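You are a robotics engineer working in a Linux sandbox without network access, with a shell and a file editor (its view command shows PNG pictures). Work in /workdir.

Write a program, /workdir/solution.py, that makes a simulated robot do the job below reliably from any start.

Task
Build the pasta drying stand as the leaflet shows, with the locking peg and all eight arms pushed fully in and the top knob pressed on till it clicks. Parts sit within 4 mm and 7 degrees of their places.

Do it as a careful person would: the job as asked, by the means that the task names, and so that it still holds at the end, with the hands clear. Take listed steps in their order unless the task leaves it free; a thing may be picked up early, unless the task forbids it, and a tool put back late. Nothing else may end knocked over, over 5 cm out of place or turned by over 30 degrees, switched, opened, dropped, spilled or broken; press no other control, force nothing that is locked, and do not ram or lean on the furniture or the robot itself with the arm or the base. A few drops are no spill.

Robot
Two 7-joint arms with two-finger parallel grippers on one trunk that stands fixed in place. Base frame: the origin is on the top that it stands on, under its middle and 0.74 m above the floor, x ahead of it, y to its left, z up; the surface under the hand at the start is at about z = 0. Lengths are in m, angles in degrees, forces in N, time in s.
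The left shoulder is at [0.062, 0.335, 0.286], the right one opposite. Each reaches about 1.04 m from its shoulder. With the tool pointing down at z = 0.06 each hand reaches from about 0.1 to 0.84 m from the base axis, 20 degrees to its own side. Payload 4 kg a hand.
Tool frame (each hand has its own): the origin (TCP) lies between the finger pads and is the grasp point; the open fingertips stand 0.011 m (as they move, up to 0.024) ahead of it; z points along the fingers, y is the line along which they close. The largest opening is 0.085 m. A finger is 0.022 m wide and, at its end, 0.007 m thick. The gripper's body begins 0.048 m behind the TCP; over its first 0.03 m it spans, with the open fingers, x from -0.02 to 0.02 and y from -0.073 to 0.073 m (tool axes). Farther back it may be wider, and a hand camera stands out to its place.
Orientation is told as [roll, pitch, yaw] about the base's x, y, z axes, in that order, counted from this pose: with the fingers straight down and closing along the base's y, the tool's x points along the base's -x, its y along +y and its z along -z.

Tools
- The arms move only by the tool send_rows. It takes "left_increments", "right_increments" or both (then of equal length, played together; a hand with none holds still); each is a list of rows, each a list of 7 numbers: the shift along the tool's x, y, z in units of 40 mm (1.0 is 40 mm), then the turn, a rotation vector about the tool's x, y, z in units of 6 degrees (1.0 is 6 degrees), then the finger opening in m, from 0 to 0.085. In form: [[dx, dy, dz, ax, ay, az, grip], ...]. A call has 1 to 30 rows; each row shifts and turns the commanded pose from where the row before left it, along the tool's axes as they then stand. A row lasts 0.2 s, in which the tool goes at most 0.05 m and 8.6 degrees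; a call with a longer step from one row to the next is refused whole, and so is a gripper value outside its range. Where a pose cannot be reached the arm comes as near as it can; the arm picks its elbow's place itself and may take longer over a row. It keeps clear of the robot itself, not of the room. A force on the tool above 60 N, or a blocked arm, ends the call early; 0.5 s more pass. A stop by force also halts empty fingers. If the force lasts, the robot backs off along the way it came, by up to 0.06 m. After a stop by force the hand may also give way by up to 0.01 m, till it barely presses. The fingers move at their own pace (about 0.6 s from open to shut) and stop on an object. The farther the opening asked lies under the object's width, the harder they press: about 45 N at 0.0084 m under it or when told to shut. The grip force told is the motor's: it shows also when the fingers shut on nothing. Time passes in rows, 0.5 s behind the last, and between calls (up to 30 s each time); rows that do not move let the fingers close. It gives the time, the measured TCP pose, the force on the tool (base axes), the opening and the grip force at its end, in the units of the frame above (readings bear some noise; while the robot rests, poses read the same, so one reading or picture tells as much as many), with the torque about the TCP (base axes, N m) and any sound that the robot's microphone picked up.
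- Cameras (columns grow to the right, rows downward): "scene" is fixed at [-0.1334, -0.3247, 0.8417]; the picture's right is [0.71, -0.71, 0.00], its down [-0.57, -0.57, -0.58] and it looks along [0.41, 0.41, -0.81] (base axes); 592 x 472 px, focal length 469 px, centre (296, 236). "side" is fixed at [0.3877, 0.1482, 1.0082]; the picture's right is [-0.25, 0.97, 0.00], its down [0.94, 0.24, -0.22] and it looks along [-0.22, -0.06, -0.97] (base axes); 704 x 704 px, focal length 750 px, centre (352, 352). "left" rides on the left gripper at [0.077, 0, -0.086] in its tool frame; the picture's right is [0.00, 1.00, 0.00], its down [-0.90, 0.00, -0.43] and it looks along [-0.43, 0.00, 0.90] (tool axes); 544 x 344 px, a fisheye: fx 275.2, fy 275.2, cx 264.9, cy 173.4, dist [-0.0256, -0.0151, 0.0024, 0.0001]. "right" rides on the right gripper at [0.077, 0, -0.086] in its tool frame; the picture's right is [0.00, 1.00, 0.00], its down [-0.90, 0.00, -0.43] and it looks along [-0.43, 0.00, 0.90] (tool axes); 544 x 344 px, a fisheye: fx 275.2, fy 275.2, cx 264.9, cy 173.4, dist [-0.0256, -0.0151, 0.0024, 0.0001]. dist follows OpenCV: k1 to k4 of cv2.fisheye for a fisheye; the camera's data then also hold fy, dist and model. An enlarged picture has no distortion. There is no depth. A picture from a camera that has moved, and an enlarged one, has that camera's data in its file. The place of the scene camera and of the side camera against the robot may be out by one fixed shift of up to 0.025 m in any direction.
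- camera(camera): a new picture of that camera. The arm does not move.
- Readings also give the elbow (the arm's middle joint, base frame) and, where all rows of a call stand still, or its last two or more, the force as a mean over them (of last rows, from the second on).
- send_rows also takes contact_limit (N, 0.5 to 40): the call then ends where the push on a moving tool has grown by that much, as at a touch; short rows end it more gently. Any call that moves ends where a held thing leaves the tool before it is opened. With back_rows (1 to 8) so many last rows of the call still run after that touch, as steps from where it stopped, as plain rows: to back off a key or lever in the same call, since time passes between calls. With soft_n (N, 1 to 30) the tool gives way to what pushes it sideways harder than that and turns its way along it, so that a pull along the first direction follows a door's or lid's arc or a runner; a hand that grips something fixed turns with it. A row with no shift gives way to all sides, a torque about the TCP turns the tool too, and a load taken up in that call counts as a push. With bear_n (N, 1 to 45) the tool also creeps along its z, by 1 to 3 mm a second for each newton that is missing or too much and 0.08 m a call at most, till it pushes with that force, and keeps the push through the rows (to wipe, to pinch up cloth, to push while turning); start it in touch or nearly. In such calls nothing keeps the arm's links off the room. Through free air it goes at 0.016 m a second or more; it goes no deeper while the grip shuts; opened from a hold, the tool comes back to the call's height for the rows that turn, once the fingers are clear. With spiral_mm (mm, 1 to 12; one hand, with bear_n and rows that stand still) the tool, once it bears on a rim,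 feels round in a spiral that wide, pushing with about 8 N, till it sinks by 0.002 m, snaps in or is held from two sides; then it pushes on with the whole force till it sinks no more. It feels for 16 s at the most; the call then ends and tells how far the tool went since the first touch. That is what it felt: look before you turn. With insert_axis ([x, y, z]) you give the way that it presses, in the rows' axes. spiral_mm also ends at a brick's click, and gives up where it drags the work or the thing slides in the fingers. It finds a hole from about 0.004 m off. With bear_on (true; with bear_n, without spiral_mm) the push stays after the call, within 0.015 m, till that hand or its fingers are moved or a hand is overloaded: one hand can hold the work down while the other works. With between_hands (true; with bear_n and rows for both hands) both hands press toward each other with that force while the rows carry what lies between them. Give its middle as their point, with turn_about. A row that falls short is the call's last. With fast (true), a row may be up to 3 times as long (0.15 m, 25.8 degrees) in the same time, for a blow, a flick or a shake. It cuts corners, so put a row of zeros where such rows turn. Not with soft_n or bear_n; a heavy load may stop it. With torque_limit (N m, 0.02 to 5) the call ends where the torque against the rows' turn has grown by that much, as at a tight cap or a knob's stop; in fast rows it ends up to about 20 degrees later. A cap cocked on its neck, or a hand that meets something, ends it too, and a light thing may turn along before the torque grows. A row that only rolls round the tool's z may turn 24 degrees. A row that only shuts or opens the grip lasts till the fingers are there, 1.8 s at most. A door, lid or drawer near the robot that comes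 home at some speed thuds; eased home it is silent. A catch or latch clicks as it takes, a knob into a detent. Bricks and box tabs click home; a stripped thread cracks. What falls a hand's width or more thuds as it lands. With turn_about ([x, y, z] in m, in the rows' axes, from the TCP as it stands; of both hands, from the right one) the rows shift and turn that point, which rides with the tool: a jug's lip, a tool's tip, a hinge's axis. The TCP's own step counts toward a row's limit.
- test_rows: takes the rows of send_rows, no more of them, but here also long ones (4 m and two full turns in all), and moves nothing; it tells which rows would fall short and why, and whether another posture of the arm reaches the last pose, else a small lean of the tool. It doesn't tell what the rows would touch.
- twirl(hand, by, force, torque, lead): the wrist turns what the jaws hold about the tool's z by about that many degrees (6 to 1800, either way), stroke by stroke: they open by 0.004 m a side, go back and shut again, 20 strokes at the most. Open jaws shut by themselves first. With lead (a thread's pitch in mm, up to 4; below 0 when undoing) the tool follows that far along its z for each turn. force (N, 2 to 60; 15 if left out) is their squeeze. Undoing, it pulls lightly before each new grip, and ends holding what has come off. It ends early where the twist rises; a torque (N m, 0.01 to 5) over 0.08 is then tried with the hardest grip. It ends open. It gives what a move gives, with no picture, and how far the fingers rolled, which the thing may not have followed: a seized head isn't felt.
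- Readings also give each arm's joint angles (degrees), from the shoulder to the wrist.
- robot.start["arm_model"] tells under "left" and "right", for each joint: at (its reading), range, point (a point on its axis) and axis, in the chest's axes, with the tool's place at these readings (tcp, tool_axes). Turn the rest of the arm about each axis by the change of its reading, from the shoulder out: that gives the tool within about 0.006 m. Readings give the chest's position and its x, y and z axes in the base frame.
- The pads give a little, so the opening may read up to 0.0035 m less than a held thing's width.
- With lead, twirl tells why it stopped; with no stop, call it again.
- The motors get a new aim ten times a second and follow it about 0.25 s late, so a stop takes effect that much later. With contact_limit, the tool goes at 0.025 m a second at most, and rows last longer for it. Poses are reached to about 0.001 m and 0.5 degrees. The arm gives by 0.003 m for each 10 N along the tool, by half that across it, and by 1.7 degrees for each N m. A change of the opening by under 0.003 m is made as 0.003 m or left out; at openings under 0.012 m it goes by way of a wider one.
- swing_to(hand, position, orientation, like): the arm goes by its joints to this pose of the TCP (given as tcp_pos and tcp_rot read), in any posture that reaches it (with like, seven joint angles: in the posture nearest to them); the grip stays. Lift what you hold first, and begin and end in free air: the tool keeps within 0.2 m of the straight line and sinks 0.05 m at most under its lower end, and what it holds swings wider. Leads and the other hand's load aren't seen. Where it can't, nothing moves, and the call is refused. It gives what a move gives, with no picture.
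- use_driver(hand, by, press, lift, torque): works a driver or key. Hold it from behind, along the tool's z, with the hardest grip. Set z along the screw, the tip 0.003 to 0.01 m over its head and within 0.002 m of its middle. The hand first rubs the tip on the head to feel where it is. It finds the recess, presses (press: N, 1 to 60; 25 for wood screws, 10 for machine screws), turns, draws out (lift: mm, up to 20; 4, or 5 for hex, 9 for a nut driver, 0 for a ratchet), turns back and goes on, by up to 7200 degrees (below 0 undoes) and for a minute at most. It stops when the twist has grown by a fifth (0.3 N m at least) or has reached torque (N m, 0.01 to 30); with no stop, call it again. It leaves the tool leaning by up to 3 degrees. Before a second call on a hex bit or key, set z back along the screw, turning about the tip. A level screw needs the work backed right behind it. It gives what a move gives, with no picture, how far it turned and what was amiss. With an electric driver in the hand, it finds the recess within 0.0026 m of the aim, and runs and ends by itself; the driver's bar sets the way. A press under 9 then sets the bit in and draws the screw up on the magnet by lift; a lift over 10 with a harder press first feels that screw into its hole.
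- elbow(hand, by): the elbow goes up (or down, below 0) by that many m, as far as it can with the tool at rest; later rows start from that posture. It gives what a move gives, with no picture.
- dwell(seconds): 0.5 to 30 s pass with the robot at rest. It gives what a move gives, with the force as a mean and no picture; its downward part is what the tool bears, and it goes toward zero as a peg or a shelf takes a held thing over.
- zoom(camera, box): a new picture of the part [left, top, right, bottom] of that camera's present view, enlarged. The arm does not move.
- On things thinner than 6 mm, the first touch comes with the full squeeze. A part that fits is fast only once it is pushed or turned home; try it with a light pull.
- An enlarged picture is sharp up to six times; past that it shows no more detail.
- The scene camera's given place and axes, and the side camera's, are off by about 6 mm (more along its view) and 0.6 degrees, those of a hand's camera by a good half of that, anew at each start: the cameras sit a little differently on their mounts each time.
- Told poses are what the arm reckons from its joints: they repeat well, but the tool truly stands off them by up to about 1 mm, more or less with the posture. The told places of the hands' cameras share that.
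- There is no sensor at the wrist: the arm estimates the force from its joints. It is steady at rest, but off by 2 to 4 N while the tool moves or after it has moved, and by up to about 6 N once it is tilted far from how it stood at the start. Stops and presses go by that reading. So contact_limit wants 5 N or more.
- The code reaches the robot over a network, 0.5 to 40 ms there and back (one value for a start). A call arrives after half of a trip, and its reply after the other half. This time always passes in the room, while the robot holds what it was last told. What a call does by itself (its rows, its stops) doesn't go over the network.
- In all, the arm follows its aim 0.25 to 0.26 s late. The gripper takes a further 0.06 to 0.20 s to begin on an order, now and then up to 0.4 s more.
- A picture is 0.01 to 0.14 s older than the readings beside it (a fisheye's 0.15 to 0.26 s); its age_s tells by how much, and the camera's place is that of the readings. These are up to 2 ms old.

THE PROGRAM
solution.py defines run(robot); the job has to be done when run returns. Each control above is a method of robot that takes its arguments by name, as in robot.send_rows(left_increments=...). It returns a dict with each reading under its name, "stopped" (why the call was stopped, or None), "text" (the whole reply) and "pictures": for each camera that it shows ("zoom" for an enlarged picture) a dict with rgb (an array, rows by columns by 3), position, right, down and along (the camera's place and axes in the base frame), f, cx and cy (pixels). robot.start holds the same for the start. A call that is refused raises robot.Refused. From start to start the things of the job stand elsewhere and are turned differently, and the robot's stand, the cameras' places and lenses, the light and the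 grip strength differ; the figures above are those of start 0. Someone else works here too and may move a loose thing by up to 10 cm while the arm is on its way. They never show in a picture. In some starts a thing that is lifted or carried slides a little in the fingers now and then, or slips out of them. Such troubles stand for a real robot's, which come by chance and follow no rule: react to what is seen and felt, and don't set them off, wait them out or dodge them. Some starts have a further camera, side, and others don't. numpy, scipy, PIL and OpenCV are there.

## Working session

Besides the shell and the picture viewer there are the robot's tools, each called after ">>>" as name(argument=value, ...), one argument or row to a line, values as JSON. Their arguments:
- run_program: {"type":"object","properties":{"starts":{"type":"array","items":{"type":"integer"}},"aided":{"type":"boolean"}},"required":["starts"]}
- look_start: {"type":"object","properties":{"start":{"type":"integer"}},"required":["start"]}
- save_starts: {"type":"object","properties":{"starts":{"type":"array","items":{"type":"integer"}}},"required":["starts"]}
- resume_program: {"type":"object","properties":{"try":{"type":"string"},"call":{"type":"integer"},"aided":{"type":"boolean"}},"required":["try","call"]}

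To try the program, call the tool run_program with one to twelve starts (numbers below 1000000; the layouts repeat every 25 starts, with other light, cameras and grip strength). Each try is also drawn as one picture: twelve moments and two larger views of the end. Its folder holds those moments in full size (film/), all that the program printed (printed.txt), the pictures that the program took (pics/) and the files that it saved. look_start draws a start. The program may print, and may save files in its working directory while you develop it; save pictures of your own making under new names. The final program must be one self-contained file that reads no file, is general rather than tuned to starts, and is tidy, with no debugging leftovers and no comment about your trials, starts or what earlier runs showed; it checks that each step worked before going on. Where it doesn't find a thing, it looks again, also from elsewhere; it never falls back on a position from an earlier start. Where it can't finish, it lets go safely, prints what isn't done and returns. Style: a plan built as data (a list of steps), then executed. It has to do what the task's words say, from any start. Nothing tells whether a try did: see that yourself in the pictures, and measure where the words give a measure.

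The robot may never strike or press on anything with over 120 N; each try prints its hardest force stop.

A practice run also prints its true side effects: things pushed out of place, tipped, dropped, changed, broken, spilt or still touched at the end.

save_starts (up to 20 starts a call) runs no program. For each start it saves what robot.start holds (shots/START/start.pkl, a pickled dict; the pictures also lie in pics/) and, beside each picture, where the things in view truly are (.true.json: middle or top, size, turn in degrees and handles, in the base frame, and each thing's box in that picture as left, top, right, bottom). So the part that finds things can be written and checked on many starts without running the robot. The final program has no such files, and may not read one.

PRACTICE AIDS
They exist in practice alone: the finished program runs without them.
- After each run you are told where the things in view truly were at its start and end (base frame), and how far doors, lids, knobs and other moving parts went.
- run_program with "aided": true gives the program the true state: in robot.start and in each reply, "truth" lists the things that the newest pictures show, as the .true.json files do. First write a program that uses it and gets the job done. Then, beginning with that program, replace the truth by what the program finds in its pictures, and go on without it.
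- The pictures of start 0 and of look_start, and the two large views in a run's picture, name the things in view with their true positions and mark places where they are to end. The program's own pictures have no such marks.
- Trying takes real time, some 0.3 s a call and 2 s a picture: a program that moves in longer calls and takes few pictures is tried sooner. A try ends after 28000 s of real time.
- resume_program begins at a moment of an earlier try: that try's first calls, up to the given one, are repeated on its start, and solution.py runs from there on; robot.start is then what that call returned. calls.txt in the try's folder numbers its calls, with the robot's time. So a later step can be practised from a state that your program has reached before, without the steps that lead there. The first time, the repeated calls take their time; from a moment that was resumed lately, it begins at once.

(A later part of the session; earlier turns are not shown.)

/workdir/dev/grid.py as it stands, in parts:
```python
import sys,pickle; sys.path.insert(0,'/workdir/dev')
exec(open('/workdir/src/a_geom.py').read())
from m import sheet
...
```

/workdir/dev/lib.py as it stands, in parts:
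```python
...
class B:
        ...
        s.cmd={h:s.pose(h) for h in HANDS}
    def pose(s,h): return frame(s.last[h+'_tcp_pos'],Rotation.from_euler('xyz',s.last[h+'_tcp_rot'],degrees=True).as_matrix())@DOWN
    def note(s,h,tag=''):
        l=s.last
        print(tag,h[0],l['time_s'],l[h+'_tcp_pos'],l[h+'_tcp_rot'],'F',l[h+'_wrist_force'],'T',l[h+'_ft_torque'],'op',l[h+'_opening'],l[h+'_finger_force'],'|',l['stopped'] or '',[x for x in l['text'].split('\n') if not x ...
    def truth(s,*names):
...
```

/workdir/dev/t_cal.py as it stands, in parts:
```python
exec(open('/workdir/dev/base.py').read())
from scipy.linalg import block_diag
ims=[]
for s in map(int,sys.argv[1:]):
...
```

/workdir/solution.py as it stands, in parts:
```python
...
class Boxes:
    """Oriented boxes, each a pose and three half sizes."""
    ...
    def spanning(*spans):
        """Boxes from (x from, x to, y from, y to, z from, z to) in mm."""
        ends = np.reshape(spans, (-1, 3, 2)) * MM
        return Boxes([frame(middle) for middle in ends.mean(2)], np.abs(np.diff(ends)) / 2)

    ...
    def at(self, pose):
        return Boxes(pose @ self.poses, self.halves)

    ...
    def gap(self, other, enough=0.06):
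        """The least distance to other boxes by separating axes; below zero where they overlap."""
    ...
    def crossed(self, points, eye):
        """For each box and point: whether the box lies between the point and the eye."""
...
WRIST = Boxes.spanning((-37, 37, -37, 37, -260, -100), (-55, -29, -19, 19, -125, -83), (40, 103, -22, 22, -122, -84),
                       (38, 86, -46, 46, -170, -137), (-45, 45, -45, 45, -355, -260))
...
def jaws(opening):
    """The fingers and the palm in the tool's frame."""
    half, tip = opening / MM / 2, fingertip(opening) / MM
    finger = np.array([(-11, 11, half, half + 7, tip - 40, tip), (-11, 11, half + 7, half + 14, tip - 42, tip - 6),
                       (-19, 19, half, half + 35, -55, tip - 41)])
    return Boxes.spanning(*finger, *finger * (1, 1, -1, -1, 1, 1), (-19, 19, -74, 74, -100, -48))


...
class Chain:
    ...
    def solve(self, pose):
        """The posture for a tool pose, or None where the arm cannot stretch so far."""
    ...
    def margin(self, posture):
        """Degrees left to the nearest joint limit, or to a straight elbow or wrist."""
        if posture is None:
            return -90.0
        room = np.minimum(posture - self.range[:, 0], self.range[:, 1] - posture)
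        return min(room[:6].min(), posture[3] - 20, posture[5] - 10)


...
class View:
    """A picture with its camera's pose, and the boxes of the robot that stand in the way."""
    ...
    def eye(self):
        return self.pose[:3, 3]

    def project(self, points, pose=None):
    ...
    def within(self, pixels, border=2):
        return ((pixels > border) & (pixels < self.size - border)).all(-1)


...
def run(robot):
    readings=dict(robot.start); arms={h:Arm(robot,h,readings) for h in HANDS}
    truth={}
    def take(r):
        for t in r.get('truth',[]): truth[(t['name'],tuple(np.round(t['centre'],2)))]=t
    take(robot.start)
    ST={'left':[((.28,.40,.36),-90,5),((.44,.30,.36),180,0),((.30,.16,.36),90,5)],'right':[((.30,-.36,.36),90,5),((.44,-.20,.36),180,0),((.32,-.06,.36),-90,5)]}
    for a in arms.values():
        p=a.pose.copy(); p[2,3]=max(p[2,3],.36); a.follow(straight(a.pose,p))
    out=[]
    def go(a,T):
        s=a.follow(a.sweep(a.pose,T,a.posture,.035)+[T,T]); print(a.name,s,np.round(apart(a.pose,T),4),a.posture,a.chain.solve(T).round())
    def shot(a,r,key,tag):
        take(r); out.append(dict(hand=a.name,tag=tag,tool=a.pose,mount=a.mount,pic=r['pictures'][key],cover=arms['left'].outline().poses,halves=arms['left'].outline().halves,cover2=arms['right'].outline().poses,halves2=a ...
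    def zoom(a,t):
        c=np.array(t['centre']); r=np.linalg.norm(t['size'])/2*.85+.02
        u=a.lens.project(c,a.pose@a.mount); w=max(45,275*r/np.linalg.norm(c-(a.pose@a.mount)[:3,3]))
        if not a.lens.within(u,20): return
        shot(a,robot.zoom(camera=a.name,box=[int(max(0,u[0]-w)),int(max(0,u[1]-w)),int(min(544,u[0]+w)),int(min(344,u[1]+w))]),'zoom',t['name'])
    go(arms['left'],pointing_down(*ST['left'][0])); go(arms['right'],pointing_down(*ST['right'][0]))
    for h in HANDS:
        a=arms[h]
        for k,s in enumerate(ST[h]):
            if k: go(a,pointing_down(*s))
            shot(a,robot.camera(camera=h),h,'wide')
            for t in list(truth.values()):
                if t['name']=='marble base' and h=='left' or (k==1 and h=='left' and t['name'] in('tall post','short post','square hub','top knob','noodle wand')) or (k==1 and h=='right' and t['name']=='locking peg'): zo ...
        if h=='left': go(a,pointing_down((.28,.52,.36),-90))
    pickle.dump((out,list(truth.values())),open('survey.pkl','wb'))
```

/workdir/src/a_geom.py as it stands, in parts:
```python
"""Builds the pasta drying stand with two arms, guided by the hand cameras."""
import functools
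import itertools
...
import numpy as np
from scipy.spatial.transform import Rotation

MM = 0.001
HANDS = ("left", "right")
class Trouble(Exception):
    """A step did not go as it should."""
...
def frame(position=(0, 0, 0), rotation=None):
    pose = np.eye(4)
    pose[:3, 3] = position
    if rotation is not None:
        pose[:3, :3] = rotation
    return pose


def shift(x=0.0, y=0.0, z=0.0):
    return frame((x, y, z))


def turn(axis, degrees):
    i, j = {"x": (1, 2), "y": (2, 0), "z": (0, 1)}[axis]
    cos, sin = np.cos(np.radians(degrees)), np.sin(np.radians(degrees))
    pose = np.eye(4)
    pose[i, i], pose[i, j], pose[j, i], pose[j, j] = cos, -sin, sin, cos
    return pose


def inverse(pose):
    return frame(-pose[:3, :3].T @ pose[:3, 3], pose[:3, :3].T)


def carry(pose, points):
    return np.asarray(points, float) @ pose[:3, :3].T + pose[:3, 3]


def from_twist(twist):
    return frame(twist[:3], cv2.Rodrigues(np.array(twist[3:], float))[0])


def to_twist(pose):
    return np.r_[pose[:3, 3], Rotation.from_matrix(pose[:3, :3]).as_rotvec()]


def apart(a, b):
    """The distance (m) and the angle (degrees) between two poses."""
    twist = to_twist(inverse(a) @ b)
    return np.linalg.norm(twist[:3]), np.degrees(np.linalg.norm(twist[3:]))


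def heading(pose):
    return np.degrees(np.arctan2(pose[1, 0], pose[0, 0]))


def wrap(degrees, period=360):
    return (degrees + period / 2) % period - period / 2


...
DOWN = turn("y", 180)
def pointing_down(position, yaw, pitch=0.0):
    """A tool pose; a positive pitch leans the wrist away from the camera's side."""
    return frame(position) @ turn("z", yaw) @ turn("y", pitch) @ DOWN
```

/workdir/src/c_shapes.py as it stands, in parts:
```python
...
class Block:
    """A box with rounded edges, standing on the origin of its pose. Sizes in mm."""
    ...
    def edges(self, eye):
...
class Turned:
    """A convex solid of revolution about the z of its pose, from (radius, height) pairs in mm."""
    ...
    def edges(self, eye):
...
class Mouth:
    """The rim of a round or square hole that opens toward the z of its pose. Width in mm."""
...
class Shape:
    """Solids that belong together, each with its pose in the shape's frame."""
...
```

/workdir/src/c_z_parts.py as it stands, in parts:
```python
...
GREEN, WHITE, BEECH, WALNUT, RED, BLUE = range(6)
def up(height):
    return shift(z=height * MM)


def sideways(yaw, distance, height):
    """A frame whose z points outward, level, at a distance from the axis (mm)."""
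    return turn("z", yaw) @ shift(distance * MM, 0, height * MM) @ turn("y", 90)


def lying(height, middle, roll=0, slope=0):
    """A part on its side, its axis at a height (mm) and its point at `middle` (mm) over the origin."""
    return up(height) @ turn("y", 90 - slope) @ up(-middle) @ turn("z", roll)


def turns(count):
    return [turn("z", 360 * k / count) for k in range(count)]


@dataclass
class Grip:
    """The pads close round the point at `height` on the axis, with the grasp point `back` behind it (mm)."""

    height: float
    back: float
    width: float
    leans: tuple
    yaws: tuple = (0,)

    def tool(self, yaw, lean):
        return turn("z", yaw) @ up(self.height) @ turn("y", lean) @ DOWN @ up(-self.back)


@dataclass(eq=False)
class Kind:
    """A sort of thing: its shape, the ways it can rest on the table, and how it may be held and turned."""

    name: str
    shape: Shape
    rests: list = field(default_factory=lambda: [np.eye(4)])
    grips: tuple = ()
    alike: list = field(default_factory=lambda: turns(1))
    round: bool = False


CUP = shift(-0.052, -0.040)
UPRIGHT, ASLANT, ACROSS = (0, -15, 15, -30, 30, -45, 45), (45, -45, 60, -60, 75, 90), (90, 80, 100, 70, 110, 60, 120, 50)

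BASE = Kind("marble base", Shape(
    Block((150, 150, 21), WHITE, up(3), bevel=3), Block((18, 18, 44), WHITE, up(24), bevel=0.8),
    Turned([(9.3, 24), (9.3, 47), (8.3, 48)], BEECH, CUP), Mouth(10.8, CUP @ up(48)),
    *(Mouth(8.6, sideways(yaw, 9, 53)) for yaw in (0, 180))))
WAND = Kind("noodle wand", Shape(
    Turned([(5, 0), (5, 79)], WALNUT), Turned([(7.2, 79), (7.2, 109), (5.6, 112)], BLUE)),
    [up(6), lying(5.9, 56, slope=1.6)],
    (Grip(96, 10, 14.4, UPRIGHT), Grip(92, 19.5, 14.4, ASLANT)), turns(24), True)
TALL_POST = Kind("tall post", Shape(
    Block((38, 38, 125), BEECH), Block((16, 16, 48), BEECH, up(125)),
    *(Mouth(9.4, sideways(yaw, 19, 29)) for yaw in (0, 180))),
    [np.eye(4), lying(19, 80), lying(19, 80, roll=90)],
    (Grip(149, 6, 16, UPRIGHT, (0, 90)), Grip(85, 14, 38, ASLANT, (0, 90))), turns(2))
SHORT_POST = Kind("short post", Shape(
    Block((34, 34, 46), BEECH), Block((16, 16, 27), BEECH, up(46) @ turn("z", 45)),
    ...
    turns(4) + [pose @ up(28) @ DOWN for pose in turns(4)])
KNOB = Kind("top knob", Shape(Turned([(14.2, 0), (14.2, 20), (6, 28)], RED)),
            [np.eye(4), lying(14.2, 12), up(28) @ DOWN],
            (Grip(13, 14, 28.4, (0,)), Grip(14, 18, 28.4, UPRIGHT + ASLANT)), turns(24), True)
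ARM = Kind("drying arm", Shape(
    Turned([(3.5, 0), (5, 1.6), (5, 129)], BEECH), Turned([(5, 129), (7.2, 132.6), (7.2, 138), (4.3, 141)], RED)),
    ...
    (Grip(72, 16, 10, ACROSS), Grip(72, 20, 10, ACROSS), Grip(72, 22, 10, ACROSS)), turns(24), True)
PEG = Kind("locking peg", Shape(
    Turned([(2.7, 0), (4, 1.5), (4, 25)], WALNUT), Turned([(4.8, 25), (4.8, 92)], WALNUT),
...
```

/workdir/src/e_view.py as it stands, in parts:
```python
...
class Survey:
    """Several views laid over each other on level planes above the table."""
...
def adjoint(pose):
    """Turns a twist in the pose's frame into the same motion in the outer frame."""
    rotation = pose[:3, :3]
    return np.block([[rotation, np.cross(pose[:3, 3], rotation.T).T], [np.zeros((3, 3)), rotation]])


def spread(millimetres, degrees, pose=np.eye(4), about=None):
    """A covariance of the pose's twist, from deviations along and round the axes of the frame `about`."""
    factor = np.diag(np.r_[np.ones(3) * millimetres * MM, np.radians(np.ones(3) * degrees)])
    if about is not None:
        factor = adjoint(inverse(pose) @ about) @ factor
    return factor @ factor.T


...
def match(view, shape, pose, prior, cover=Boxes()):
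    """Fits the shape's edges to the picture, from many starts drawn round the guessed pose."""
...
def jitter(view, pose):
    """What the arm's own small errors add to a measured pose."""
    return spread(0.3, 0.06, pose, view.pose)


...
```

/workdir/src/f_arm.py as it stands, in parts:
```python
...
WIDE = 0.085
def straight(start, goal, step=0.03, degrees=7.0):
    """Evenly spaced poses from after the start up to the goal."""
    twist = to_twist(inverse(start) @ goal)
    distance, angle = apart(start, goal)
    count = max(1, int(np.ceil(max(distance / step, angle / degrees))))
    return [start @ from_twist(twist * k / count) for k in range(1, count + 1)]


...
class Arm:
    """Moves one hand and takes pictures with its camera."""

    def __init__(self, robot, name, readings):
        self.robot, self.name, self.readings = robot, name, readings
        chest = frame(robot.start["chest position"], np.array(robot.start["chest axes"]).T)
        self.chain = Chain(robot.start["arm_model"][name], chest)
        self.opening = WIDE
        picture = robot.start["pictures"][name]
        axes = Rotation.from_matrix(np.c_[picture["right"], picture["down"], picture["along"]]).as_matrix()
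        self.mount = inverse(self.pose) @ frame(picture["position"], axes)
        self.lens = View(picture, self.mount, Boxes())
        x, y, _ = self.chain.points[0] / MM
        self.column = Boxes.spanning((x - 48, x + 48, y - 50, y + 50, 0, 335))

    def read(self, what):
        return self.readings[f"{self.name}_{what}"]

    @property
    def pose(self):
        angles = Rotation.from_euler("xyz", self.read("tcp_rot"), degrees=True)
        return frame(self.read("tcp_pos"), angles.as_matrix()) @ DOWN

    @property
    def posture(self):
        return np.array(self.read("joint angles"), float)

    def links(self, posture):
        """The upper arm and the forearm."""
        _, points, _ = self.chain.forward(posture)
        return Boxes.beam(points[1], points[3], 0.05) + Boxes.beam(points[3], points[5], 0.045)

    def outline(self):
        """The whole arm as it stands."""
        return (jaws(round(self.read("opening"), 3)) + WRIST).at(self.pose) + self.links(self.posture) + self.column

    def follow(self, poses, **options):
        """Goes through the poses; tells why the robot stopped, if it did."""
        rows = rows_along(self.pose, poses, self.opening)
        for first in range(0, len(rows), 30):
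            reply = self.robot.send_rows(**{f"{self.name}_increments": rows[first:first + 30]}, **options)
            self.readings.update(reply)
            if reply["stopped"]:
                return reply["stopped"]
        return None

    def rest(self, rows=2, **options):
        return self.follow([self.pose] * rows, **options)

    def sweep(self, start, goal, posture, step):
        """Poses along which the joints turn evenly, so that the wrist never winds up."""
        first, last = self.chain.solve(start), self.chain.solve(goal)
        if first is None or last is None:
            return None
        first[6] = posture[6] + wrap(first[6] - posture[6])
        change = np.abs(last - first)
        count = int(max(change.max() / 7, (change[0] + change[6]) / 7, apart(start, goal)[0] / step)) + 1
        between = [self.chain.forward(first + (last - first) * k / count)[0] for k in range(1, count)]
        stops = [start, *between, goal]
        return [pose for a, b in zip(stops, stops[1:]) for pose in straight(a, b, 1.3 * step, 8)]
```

View /tmp/a.png

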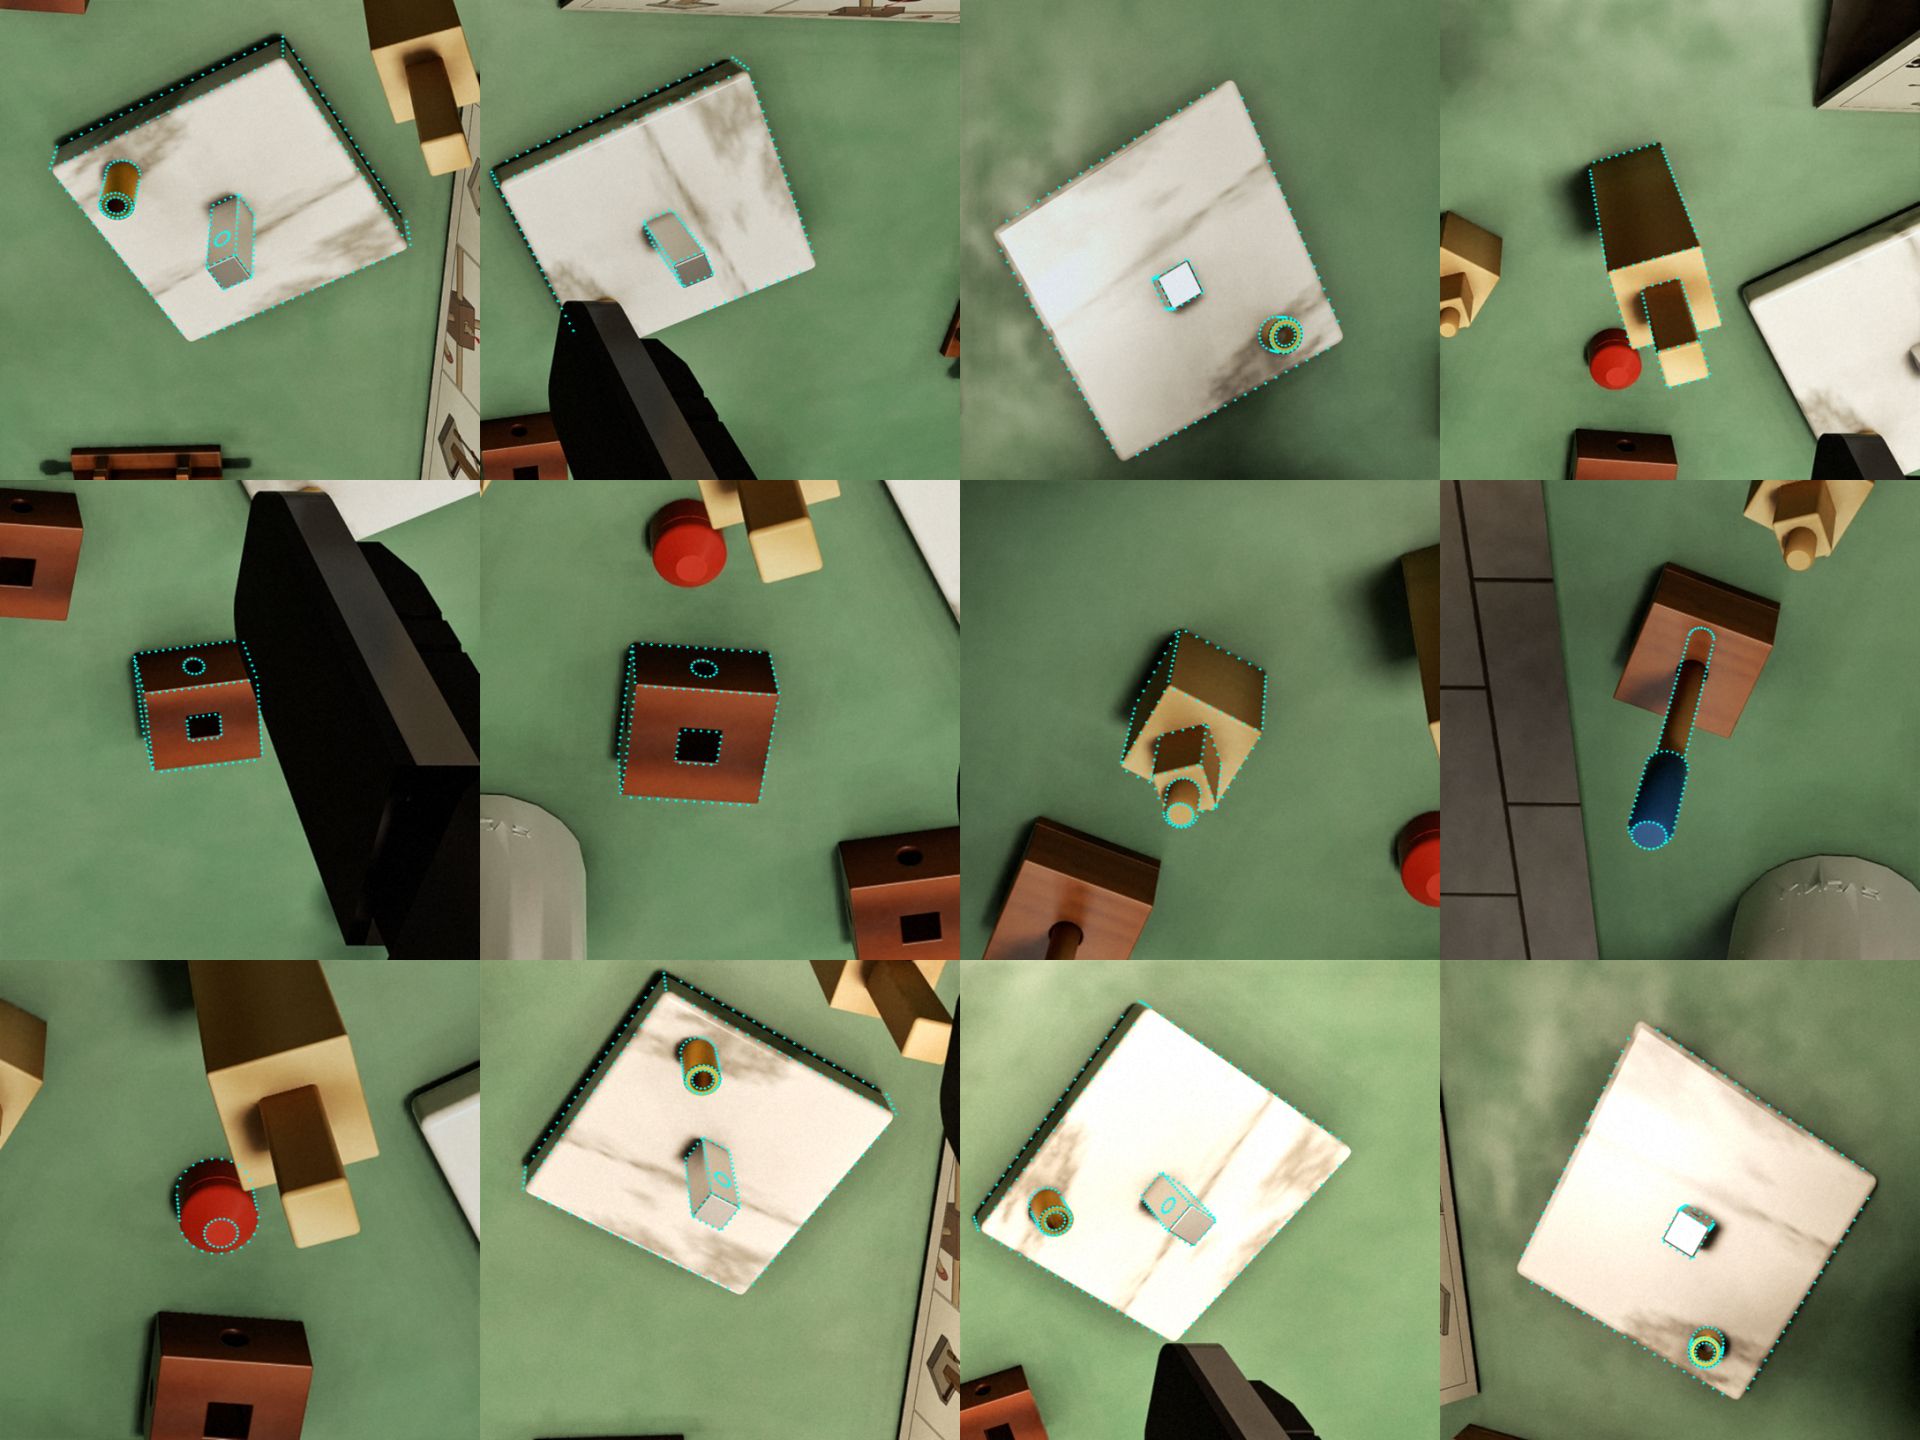

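```bash
cd /workdir; python3 - <<'EOF'
s=open('src/c_z_parts.py').read()
a=s.index("@dataclass\nclass Grip"); 
s=s[:a]+'''@dataclass
class Grip:
    """The pads close round the point at `height` on the axis, with the grasp point `back` behind it.

    The part is `width` thick there and the fingers open by `spare` more (all mm). A lean of 0 comes
    from the part's top, one of 90 from its side; the first lean is the best.
    """

    height: float
    back: float
    width: float
    spare: float
    leans: tuple
    yaws: tuple = (0,)

    @property
    def opening(self):
        return (self.width + self.spare) * MM

    def holds(self):
        """Each way to take this grip, as the part's pose in the tool's frame, with what speaks against it."""
        return [(inverse(turn("z", yaw) @ up(self.height) @ turn("y", lean) @ DOWN @ up(-self.back)),
                 abs(lean - self.leans[0]) / 60) for lean in self.leans for yaw in self.yaws]


@dataclass(eq=False)
class Kind:
    """A sort of thing: its shape, its ways to rest on the table, its grips and the turns that leave it alike."""

    name: str
    shape: Shape
    rests: list = field(default_factory=lambda: [np.eye(4)])
    grips: tuple = ()
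    alike: list = field(default_factory=lambda: turns(1))


CUP = shift(-0.052, -0.040)
UPRIGHT = (0, -15, 15, -30, 30, -45, 45)
ASLANT = (45, -45, 60, -60, 75, 90, 135)
ACROSS = (90, 80, 100, 70, 110, 60, 120, 50)

BASE = Kind("marble base", Shape(
    Block((150, 150, 21), WHITE, up(3), bevel=3), Block((18, 18, 44), WHITE, up(24), bevel=0.8),
    Turned([(9.3, 24), (9.3, 47), (8.3, 48)], BEECH, CUP), Mouth(10.8, CUP @ up(48)), Mouth(8.6, sideways(0, 9, 53))))
WAND = Kind(
    "noodle wand", Shape(Turned([(5, 0), (5, 79)], WALNUT), Turned([(7.2, 79), (7.2, 109), (5.6, 112)], BLUE)),
    [lying(5.9, 56, slope=1.6), up(6)],
    (Grip(96, 10, 14.4, 18, UPRIGHT), Grip(90, 22, 14.4, 14, ASLANT)), turns(24))
TALL_POST = Kind(
    "tall post", Shape(Block((38, 38, 125), BEECH), Block((16, 16, 48), BEECH, up(125)),
                       *(Mouth(9.4, sideways(yaw, 19, 29)) for yaw in (0, 180))),
    [np.eye(4), lying(19, 80), lying(19, 80, roll=90)],
    (Grip(149, 6, 16, 20, UPRIGHT, (0, 90)), Grip(85, 14, 38, 20, ASLANT, (0, 90))), turns(2))
SHORT_POST = Kind(
    "short post", Shape(Block((34, 34, 46), BEECH), Block((16, 16, 27), BEECH, up(46) @ turn("z", 45)),
                        Turned([(5, 73), (5, 84.8), (3.8, 86)], BEECH)),
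    [np.eye(4), lying(17, 35)],
    (Grip(34, 12, 34, 18, UPRIGHT), Grip(28, 15, 34, 18, ASLANT)), turns(4))
HUB = Kind(
    "hub", Shape(Block((58, 58, 28), WALNUT), Mouth(17, up(28), square=True), Mouth(17, DOWN, square=True),
                 *(Mouth(10.4, sideways(yaw, 29, 14)) for yaw in (0, 90, 180, 270))),
    [np.eye(4), lying(29, 14)],
    (Grip(18, 10, 58, 20, UPRIGHT), Grip(16, 10, 58, 10, UPRIGHT + ASLANT)),
    turns(4) + [pose @ up(28) @ DOWN for pose in turns(4)])
KNOB = Kind(
    "top knob", Shape(Turned([(14.2, 0), (14.2, 20), (6, 28)], RED)),
    [np.eye(4), lying(14.2, 12), up(28) @ DOWN],
    (Grip(13, 14, 28.4, 18, (0,)), Grip(13, 18, 28.4, 12, UPRIGHT + ASLANT)), turns(24))
ARM = Kind(
    "drying arm", Shape(Turned([(3.5, 0), (5, 1.6), (5, 129)], BEECH),
                        Turned([(5, 129), (7.2, 132.6), (7.2, 138), (4.3, 141)], RED)),
    [lying(6.1, 70.5, slope=0.9), lying(20.5, 70.5)],
    tuple(Grip(72, back, 10, 9, ACROSS) for back in (16, 20, 22)), turns(24))
PEG = Kind(
    "locking peg", Shape(Turned([(2.7, 0), (4, 1.5), (4, 25)], WALNUT), Turned([(4.8, 25), (4.8, 92)], WALNUT),
                         Turned([(4.8, 92), (8.3, 97), (8.3, 102), (6, 104)], WALNUT)),
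    [lying(6.2, 52, slope=2.4), lying(20.5, 52)],
    tuple(Grip(56, back, 9.6, 9, ACROSS) for back in (16, 20, 22)), turns(24))
WAND_BLOCK = Kind("wand's block", Shape(Block((48, 48, 30), WALNUT)))
RACK = Kind("rack", Shape(
    Block((86, 290, 6), WALNUT), *(Block((8, 290, 10), WALNUT, shift(x, 0, 0.006)) for x in (-0.025, 0.025))))
LEAFLET = Kind("leaflet", Shape(Block((3, 420, 297), WHITE, shift(-0.063) @ turn("y", 25))))

# What stands on the table besides the base, in the order in which it is sought. Things that
# stand together at first form a group, each with its pose in it.
GROUPS = [
    [(LEAFLET, np.eye(4))],
    [(RACK, np.eye(4)), (PEG, shift(y=-0.128) @ turn("z", 180) @ lying(20.5, 52)),
     *((ARM, shift(y=0.032 * k - 0.096) @ turn("z", 180) @ lying(20.5, 70.5)) for k in range(8))],
    [(WAND_BLOCK, np.eye(4)), (WAND, up(6))],
    *([(kind, np.eye(4))] for kind in (TALL_POST, KNOB, SHORT_POST, HUB, HUB))]


# ---------------------------------------------------------------- the plan

@dataclass(eq=False)
class Step:
    """Fits a part of a kind at `seat` on the part of an earlier step, by pushing it `depth` mm along its axis."""

    name: str
    kind: Kind
    host: str
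    seat: np.ndarray
    depth: float
    clicks: bool = False

    @property
    def level(self):
        return abs(self.seat[2, 2]) < 0.5


PLAN = [
    Step("wand", WAND, "base", CUP @ up(24), 24),
    Step("tall post", TALL_POST, "base", up(24), 44),
    Step("locking peg", PEG, "tall post", sideways(0, -6, 29), 25),
    Step("lower hub", HUB, "tall post", up(125), 48),
    *(Step(f"lower arm {k + 1}", ARM, "lower hub", sideways(90 * k, 8.5, 14), 20.5) for k in range(4)),
    Step("short post", SHORT_POST, "tall post", up(153), 20),
    Step("upper hub", HUB, "short post", up(46) @ turn("z", 45), 27),
    *(Step(f"upper arm {k + 1}", ARM, "upper hub", sideways(90 * k, 8.5, 14), 20.5) for k in range(4)),
    Step("top knob", KNOB, "short post", up(74), 12, clicks=True)]
'''
open('src/c_z_parts.py','w').write(s)
EOF
cat > src/g_cell.py <<'EOF'


# ---------------------------------------------------------------- the table as known, and moving over it

FIXTURES = Boxes.spanning(
    (-400, 1200, -1200, 1200, -100, 0),       # the table
    (-150, 50, -50, 50, 0, 110),              # the foot of the camera mast
    (-150, 20, -30, 30, 0, 900),              # the mast
    (-400, 1200, -1200, -570, 0, 300))        # the right end of the table, where other work stands
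UNEXPLORED = Boxes.spanning((-100, 800, -600, 600, 0, 180), (470, 800, -600, 600, 0, 280))
HIGH = 0.36
PARKED = {"left": pointing_down((0.25, 0.52, HIGH), -90), "right": pointing_down((0.28, -0.45, HIGH), 90)}


@dataclass(eq=False)
class Thing:
    """A thing on the table. `lost` says that it is no longer at its pose; `step` is the one it was fitted in."""

    kind: Kind
    pose: np.ndarray
    lost: bool = False
    step: Step = None

    @property
    def boxes(self):
        return self.kind.shape.boxes.at(self.pose)

    @property
    def middle(self):
        return carry(self.pose, self.kind.shape.middle)


@dataclass(eq=False)
class Grasp:
    """An arm's way to hold a thing: `hold` is the thing's pose in the tool's frame."""

    arm: Arm
    thing: Thing
    grip: Grip
    hold: np.ndarray

    @property
    def load(self):
        return self.thing.kind.shape.boxes.at(self.hold)


def together(things):
    """The things as one shape, in the frame of the first."""
    return Shape(members=[(thing.kind.shape, inverse(things[0].pose) @ thing.pose) for thing in things])


def raised(pose, height):
    return shift(z=max(0.0, height - pose[2, 3])) @ pose


def tilt(pose):
    """Degrees by which a tool leans from pointing straight down."""
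    return np.degrees(np.arccos(np.clip(-pose[2, 2], -1, 1)))


class Cell:
    """Keeps track of the things and moves the arms clear of them."""

    def __init__(self, robot):
        self.robot, self.readings = robot, dict(robot.start)
        self.arms = [Arm(robot, name, self.readings) for name in HANDS]
        self.things, self.held, self.unexplored = [], None, UNEXPLORED

    def other(self, arm):
        return self.arms[arm is self.arms[0]]

    def boxes(self, *without):
        """The boxes of the things whose places are known."""
        without += (self.held.thing,) if self.held else ()
        return sum((thing.boxes for thing in self.things if not thing.lost and thing not in without), Boxes())

    def obstacles(self, arm, *without):
        return FIXTURES + self.unexplored + self.boxes(*without) + self.other(arm).outline(PARKED[self.other(arm).name])

    def load(self, arm):
        return self.held.load if self.held and self.held.arm is arm else Boxes()

    def hand(self, arm):
        """The fingers as they stand, with what they hold."""
        return jaws(round(max(arm.opening, arm.read("opening")), 3)) + self.load(arm)

    def route(self, arm, goal):
        """The lowest way to the goal that keeps well clear, or else the clearest."""
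        start, hand, obstacles = arm.pose, self.hand(arm), self.obstacles(arm)
        step = 0.02 if self.held else 0.035
        first, last = (arm.room(pose, hand, obstacles) for pose in (start, goal))
        best, most = None, -0.012
        for height in (0, *np.arange(min(start[2, 3], goal[2, 3]) + 0.04, 0.56, 0.04)):
            ends = raised(start, height), raised(goal, height)
            across = arm.sweep(*ends, step)
            if across is None:
                continue
            path = [*straight(start, ends[0], step), *across, *straight(ends[1], goal, step)]
            spare = 0.0
            for k, pose in enumerate(path):
                wanted = min(0.02, first + 0.15 * apart(start, pose)[0], last + 0.15 * apart(pose, goal)[0])
                room = arm.room(pose, hand, obstacles)
                spare = min(spare, room - wanted if room > min(first, last, 0.003) - 0.001 else -1)
                if spare <= most:
                    break
            if spare > most:
                best, most = path, spare
            if most > -0.003:
                break
        if best is None:
            raise Trouble(f"the {arm.name} arm has no clear way")
        return best

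    def move(self, arm, poses, **options):
        """Follows the poses; tells whether a touch, as asked for in the options, ended the move."""
        stopped = arm.follow(poses, **options)
        if self.held and self.held.arm is arm:
            self.held.thing.pose = arm.pose @ self.held.hold
            if arm.read("opening") < 0.6 * self.held.grip.width * MM or "left the tool" in (stopped or ""):
                thing, self.held = self.held.thing, None
                thing.lost, thing.step = True, None
                raise Trouble(f"the {thing.kind.name} slipped out of the fingers")
        if stopped and not options:
            raise Trouble(f"the {arm.name} arm was stopped: {stopped}")
        return bool(stopped)

    def travel(self, arm, goal):
        """Takes an arm to a pose in free air, with the other arm out of the way."""
        other = self.other(arm)
        if apart(other.pose, PARKED[other.name])[0] > 0.02:
            self.go(other, PARKED[other.name])
        self.go(arm, goal)

    def go(self, arm, goal):
        if arm.twisted and not (self.held and self.held.arm is arm) and apart(arm.pose, goal)[0] > 0.15:
            self.move(arm, straight(arm.pose, raised(arm.pose, HIGH)))
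            arm.swing(raised(goal, HIGH))
        self.move(arm, self.route(arm, goal) + [goal])
        distance, angle = apart(arm.pose, goal)
        if distance > 0.006 or angle > 3:
            raise Trouble(f"the {arm.name} arm fell short by {distance / MM:.0f} mm")

    def steer(self, arm, start, goal, stages=3):
        """Goes straight to the goal in stages, each of which makes up for the error left by the one before."""
        for pose in straight(start, goal, apart(start, goal)[0] / stages + 1e-6):
            self.move(arm, straight(arm.pose, pose, 0.008) + [pose])
        distance, angle = apart(arm.pose, goal)
        if distance > 0.002 or angle > 1.5:
            raise Trouble(f"the {arm.name} arm fell short by {distance / MM:.0f} mm")

    def open(self, arm, opening):
        if opening != arm.opening:
            arm.opening = opening
            self.move(arm, [arm.pose] * 4)

    # ------------------------------------------------------------ looking

    def view(self, arm, picture):
        cover = jaws(round(arm.read("opening"), 3)).at(arm.pose) + arm.links(arm.posture) + arm.column
        return View(picture, arm.pose @ arm.mount, cover + self.other(arm).outline())

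    def wide(self, arm):
        return self.view(arm, self.robot.camera(camera=arm.name)["pictures"][arm.name])

    def zoom(self, arm, point, radius):
        """A list with an enlarged view of a ball round the point, or empty if that is out of the picture."""
        lens, camera = arm.lens, arm.pose @ arm.mount
        pixel = lens.project(point, camera)
        half = np.clip(lens.focal[0] * np.arctan(radius / np.linalg.norm(point - camera[:3, 3])), 45, 171)
        if not lens.within(pixel, -0.6 * half):
            return []
        pixel = np.clip(pixel, half, lens.size - half)
        box = [int(value) for value in (*(pixel - half), *(pixel + half))]
        return [self.view(arm, self.robot.zoom(camera=arm.name, box=box)["pictures"]["zoom"])]

    def vantages(self, arm, thing, focus, attitudes):
        """Poses in the given attitudes from which the arm sees the thing round the focus, the best first."""
        hand, obstacles, others, rated = self.hand(arm), self.obstacles(arm), self.boxes(thing), []
        for attitude, x, y, z in itertools.product(attitudes, (0, 0.04), (0, -0.03, 0.03), (0.08, 0.11, 0.15, 0.2, 0.26)):
            pose = frame(focus, attitude[:3, :3]) @ shift(-x, -y, -z)
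            if arm.room(pose, hand, obstacles) < 0.015:
                continue
            camera = pose @ arm.mount
            points = carry(thing.pose, thing.kind.shape.edges(carry(inverse(thing.pose), camera[:3, 3]))[0])
            seen = arm.lens.within(arm.lens.project(points, camera), 15) \
                & ~(others + hand.at(pose) + arm.column).crossed(points, camera[:3, 3]).any(0)
            worth = np.exp(-np.linalg.norm(points[seen] - focus, axis=1) / 0.04).sum()
            rated.append((worth / (z + 0.15 + abs(y)), pose))
        return [pose for worth, pose in sorted(rated, key=lambda entry: -entry[0]) if worth > 0]
EOF
python3 - <<'EOF'
s=open('/workdir/src/f_arm.py').read()
a=s.index("    def outline(self):"); b=s.index("    def follow(")
s=s[:a]+'''    @property
    def twisted(self):
        """Whether the elbow has wandered far from its place on top."""
        return abs(self.posture[2]) > 40

    def outline(self, pose=None):
        """The whole arm, as it stands or at a pose."""
        posture = self.posture if pose is None else self.chain.solve(pose)
        return (jaws(WIDE) + WRIST).at(self.pose if pose is None else pose) + self.links(posture) + self.column

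    def room(self, pose, hand, obstacles):
        """The clearance at a pose, with more asked for the arm than for the hand; -1 if it is out of reach."""
        posture = self.chain.solve(pose)
        if self.chain.margin(posture) < 3:
            return -1.0
        hand, wrist, links = hand.at(pose), WRIST.at(pose), self.links(posture)
        return min(hand.gap(obstacles), (wrist + links).gap(obstacles) - 0.006,
                   (hand + wrist).gap(self.column + links[:1]) - 0.012)

    def strain(self, pose):
        """What speaks against a pose for the joints' sake."""
        posture = self.chain.solve(pose)
        return max(0, 22 - self.chain.margin(posture)) / 8 + max(0, abs(posture[6]) - 160) / 25

'''+s[b:]
s=s.replace('''    def rest(self, rows=2, **options):
        return self.follow([self.pose] * rows, **options)
''','''    def swing(self, goal):
        """Goes to a pose high above the table by the joints, and so gets the elbow back on top."""
        posture = self.chain.solve(goal)
        if self.chain.margin(posture) < 3:
            return
        angles = Rotation.from_matrix((goal @ DOWN)[:3, :3]).as_euler("xyz", degrees=True)
        with contextlib.suppress(self.robot.Refused):
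            self.readings.update(self.robot.swing_to(
                hand=self.name, position=goal[:3, 3].tolist(), orientation=angles.tolist(),
                like=np.clip(posture, -170, 170).tolist()))
''')
s=s.replace("def sweep(self, start, goal, posture, step):","def sweep(self, start, goal, step):").replace("first[6] = posture[6] + wrap(first[6] - posture[6])","first[6] = self.posture[6] + wrap(first[6] - self.posture[6])")
s=s.replace('''    count = max(1, int(np.ceil(max(distance / step, angle / degrees))))
''','''    count = max(1, int(np.ceil(max(distance / step, angle / degrees))))
''')
open('/workdir/src/f_arm.py','w').write(s)
s=open('/workdir/src/a_geom.py').read()
s=s.replace("import functools","import contextlib\nimport functools").replace("from scipy.spatial","from scipy.linalg import block_diag\nfrom scipy.spatial")
open('/workdir/src/a_geom.py','w').write(s)
EOF
cat > src/h_scout.py <<'EOF'


# ---------------------------------------------------------------- finding and measuring the things

STATIONS = [
    ("right", (0.30, -0.36), 90), ("right", (0.44, -0.20), 180), ("right", (0.32, -0.06), -90),
    ("left", (0.28, 0.40), -90), ("left", (0.44, 0.30), 180), ("left", (0.30, 0.16), 90)]
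MORE_STATIONS = [
    ("left", (0.24, 0.10), 30), ("left", (0.50, 0.20), 120), ("left", (0.42, 0.46), -45),
    ("right", (0.50, -0.30), -60), ("right", (0.22, -0.10), 0), ("right", (0.30, 0.10), -120)]
SEARCHED = (-0.04, -0.58), (0.68, 0.56)
LIKELY, AGREED = 0.15, 0.4
ALL_ROUND = [pointing_down((0, 0, 0), yaw, pitch) for yaw in range(0, 360, 60) for pitch in (0, 25)]


def level_about(point):
    return frame(point)


class Scout(Cell):
    """Finds the things with the hand cameras and keeps their poses true."""

    def __init__(self, robot):
        super().__init__(robot)
        self.stand = {}

    def tour(self, stations):
        """Wide views from high stations, each with its arm and the tool's pose."""
        shots = []
        for name, place, yaw in stations:
            arm = self.arms[HANDS.index(name)]
            self.open(arm, WIDE)
            try:
                self.travel(arm, pointing_down((*place, HIGH), yaw, 5))
            except Trouble as trouble:
                print(f"looking from elsewhere: {trouble}")
            shots.append((self.wide(arm), arm, arm.pose))
        return shots

    @staticmethod
    def survey(shots):
        for view, arm, tool in shots:
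            view.pose = tool @ arm.mount
        return Survey([view for view, _, _ in shots], *SEARCHED)

    def explore(self):
        """Finds the base, calibrates both cameras on it, and finds everything else."""
        for arm in self.arms:
            self.move(arm, straight(arm.pose, raised(arm.pose, HIGH)))
        for arm in self.arms:
            arm.swing(PARKED[arm.name])
        shots, sought = [], [[(BASE, np.eye(4))]] + GROUPS
        for stations in (STATIONS, MORE_STATIONS):
            shots += self.tour(stations)
            if not self.stand and self.find(sought[0], self.survey(shots)):
                self.stand["base"], sought = self.things[0], GROUPS
                for arm in self.arms[::-1]:
                    self.calibrate(arm)
            if self.stand:
                survey = self.survey(shots)
                sought = [group for group in sought if not self.find(group, survey)]
            if not sought:
                self.unexplored = Boxes()
                return
        raise Trouble("not found: " + ", ".join(group[-1][0].name for group in sought))

    def find(self, group, survey):
        """Adds a group's things where the survey, and then a closer look, show them."""
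        shape = Shape(members=[(kind.shape, pose) for kind, pose in group])
        candidates = [pose for likeness, pose in survey.candidates(shape, [np.eye(4)], self.boxes()) if likeness > LIKELY]
        if group[0][0] is LEAFLET:
            ahead = [pose for pose in candidates if pose[0, 3] > 0.35 and abs(heading(pose)) < 45]
            fits = [measure(survey.views, shape, pose, spread((8, 20, 0.1), (0.1, 0.1, 3))) for pose in ahead[:12]]
            self.things += [Thing(LEAFLET, max(fits, key=lambda fit: fit[2])[0])] if fits else []
            return bool(fits)
        for pose in distinct(candidates, shape)[:4]:
            whole = Thing(Kind(group[0][0].name, shape), pose)
            if self.confirm(whole, spread((6, 6, 1), (0.3, 0.3, 5))):
                self.things += [Thing(kind, whole.pose @ inner) for kind, inner in group]
                return True
        return False

    def calibrate(self, arm):
        """Learns how the camera sits on the hand, from the base seen in many attitudes."""
        base, hand, obstacles = self.stand["base"], self.hand(arm), self.obstacles(arm)
        poses = []
        for k, yaw in enumerate(range(0, 360, 45)):
            choices = [raised(pointing_down(base.middle, yaw, pitch) @ shift(z=-0.2), HIGH * (k % 2))
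                       for pitch in ((0, 15, -15), (-15, 0, 15), (25, 10, -10))[k % 3]]
            poses += [pose for pose in choices if arm.room(pose, hand, obstacles) > 0.012][:1]
        poses.sort(key=lambda pose: arm.chain.solve(pose)[6])
        doubt, used = block_diag(spread((4, 4, 0.2), (0.05, 0.05, 2)), spread(3.5, 0.5)), 0
        for pose in poses[::1 if arm.posture[6] < 0 else -1]:
            with contextlib.suppress(Trouble):
                self.travel(arm, pose)
            for view in self.zoom(arm, base.middle, 0.115):
                effect = np.c_[np.eye(6), -adjoint(inverse(base.pose) @ view.pose)]
                wider = effect @ doubt @ effect.T + jitter(view, base.pose)
                found = match(view, BASE.shape, base.pose, wider)
                if found.support > AGREED:
                    gain = doubt @ effect.T @ np.linalg.inv(wider)
                    change, doubt = gain @ found.twist, doubt - gain @ (wider - found.covariance) @ gain.T
                    base.pose, arm.mount = base.pose @ from_twist(change[:6]), arm.mount @ from_twist(change[6:])
                    used += 1
        if used < 3:
            raise Trouble(f"the {arm.name} camera could not be calibrated")

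    def refine(self, thing, views, prior):
        """Corrects a thing's pose if the views show it near there; tells whether they do."""
        cover = self.boxes(thing) + (self.held.load.at(self.held.arm.pose) if self.held and self.held.thing is not thing
                                     else Boxes())
        pose, _, support = measure(views, thing.kind.shape, thing.pose, prior, cover)
        if support > AGREED:
            thing.pose = pose
        return support > AGREED

    def close_ups(self, arm, thing):
        return self.zoom(arm, thing.middle, thing.kind.shape.radius + 0.012)

    def approach(self, thing, attitudes=ALL_ROUND, arms=None):
        """Takes the nearer arm to where it sees the thing well, and gives that arm."""
        for arm in arms or sorted(self.arms, key=lambda arm: np.linalg.norm(arm.chain.points[1] - thing.middle)):
            for pose in self.vantages(arm, thing, thing.middle, attitudes)[:2]:
                with contextlib.suppress(Trouble):
                    self.travel(arm, pose)
                    return arm
        raise Trouble(f"no camera can get a view of the {thing.kind.name}")

    def confirm(self, thing, prior):
        """Looks closely at where a thing is supposed to be."""
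        try:
            arm = self.approach(thing)
        except Trouble:
            return False
        return self.refine(thing, self.close_ups(arm, thing), prior)


def distinct(poses, shape):
    """The poses without those that put the shape nearly where an earlier one does."""
    kept = []
    for pose in poses:
        if all(np.linalg.norm(carry(pose, shape.middle) - carry(other, shape.middle)) > 0.012
               or apart(pose, other)[1] > 20 for other in kept):
            kept.append(pose)
    return kept
EOF
cat > dev/hooks.py <<'EOF'


# ================= development hooks
import pickle,time as _time,traceback
np.set_printoptions(precision=2,suppress=True,linewidth=200)
_KN={'marble base':'marble base','tall post':'tall post','short post':'short post','square hub':'hub','top knob':'top knob','noodle wand':'noodle wand','drying arm':'drying arm','locking peg':'locking peg'}
_LOG=open('log.txt','w'); _S=dict(n=0,truth=[],t=0,cell=None,m=0)
def log(*a): print('[%d %.0fs]'%(_S['n'],_S['t']),*a,file=_LOG,flush=True)
class _Robot:
    def __init__(s,r): s._r=r; s.start=r.start; s.Refused=r.Refused; s._rec=open('replies.pkl','wb'); pickle.dump(s._slim(r.start),s._rec)
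    def _slim(s,d):
        d=dict(d); d['pictures']={k:dict(p,rgb=cv2.imencode('.png',p['rgb'])[1]) for k,p in (d.get('pictures') or {}).items()}; return d
    def __getattr__(s,name):
        def call(**kw):
            _S['n']+=1
            try: r=getattr(s._r,name)(**kw)
            except s.Refused as e: log('REFUSED',name,e); pickle.dump((name,kw,str(e)),s._rec); raise
            pickle.dump((name,kw,s._slim(r)),s._rec); s._rec.flush()
            _S['t']=r.get('time_s',_S['t'])
            if r.get('truth'): _S['truth']=r['truth']
            extra=[x for x in r['text'].split('\n') if x.strip() and not x.startswith(('left_','right_','chest','time_s','left joints','right joints'))] if name not in('zoom','camera') else []
            h='left' if 'left_increments' in kw or kw.get('hand')=='left' else 'right'
            if extra or name=='swing_to' or 'contact_limit' in kw or 'bear_n' in kw: log('   ',name,h,{k:v for k,v in kw.items() if k in('contact_limit','bear_n')},r.get(h+'_tcp_pos'),'F',r.get(h+'_wrist_force'),'op',r.get(h+'_opening'),' '.join(extra)[:260])
            return r
        return call
_measure=measure
def measure(views,shape,pose,prior,cover=Boxes()):
    out=_measure(views,shape,pose,prior,cover); d=to_twist(inverse(pose)@out[0]); c=carry(out[0],shape.middle)
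    name=next((k.name for k in globals().values() if isinstance(k,Kind) and k.shape is shape),'group%d'%len(shape.solids))
    tr=[t for t in _S['truth'] if _KN.get(t['name'])==name]; e=''
    if tr: t=min(tr,key=lambda t:np.linalg.norm(c-t['centre'])); e='err %s tilt %s'%(((c-t['centre'])*1e3).round(1),t['tilt'])
    log('  measure',name,len(views),'sup %.2f'%out[2],'d',(d[:3]*1e3).round(1),np.degrees(d[3:]).round(1),'sd',(np.sqrt(np.diag(out[1])[:3])*1e3).round(1),e)
    return out
def _trace(cls,name,show=lambda s,a,r:''):
    f=getattr(cls,name,None)
    if f is None: return
    def g(s,*a,**k):
        t=_time.process_time(); _S['cell']=s
        try: r=f(s,*a,**k)
        except Trouble as e: log(name,'TROUBLE',e); raise
        log(name,show(s,a,r),'cpu %.1f'%(_time.process_time()-t)); return r
    setattr(cls,name,g)
_trace(Scout,'calibrate',lambda s,a,r:(a[0].name,(lambda m:(m[:3]*1e3,np.degrees(m[3:])))(to_twist(inverse(a[0].lens.pose)@a[0].mount)),s.stand['base'].pose[:3,3]*1e3,round(heading(s.stand['base'].pose),1)))
_trace(Scout,'find',lambda s,a,r:(a[0][-1][0].name,r,s.things[-1].middle*1e3 if r else '',round(heading(s.things[-1].pose)) if r else ''))
if 'Builder' in globals():
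    _trace(Builder,'choose',lambda s,a,r:r and (r[0].arm.name,r[0].thing.kind.name,r[0].thing.middle*1e3,'grip',r[0].thing.kind.grips.index(r[0].grip),'tilt %.0f'%tilt(r[1]),'yaw %.0f'%heading(r[1]@DOWN)))
    for _n in('carry_out','fetch','insert','release','set_down','relocate','press','review'): _trace(Builder,_n,lambda s,a,r:(getattr(a[0],'name','') if a else '',r if isinstance(r,(bool,np.bool_)) else ''))
    _trace(Builder,'offset',lambda s,a,r:(a[0].name,r[:3,3]*1e3,round(np.degrees(np.arccos(min(1,abs(r[2,2])))),1)))
_run=globals().get('run')
def run(robot):
    t=_time.time()
    try: (_run or (lambda r:Scout(r).explore()))(_Robot(robot))
    except BaseException: log(traceback.format_exc()); print(traceback.format_exc()[-600:])
    print('calls',_S['n'],'real %.0f cpu %.0f'%(_time.time()-t,_time.process_time()))
EOF
cat > dev/mk.sh <<'EOF'
cd /workdir; if [ "$1" = final ]; then cat src/*.py > solution.py; else cat src/*.py dev/hooks.py $1 > solution.py; fi; python3 -c "exec(open('/workdir/solution.py').read().replace(\"open('log.txt','w')\",'None'))"; wc -l solution.py
EOF
sh dev/mk.sh
```

```text
1211 solution.py
```

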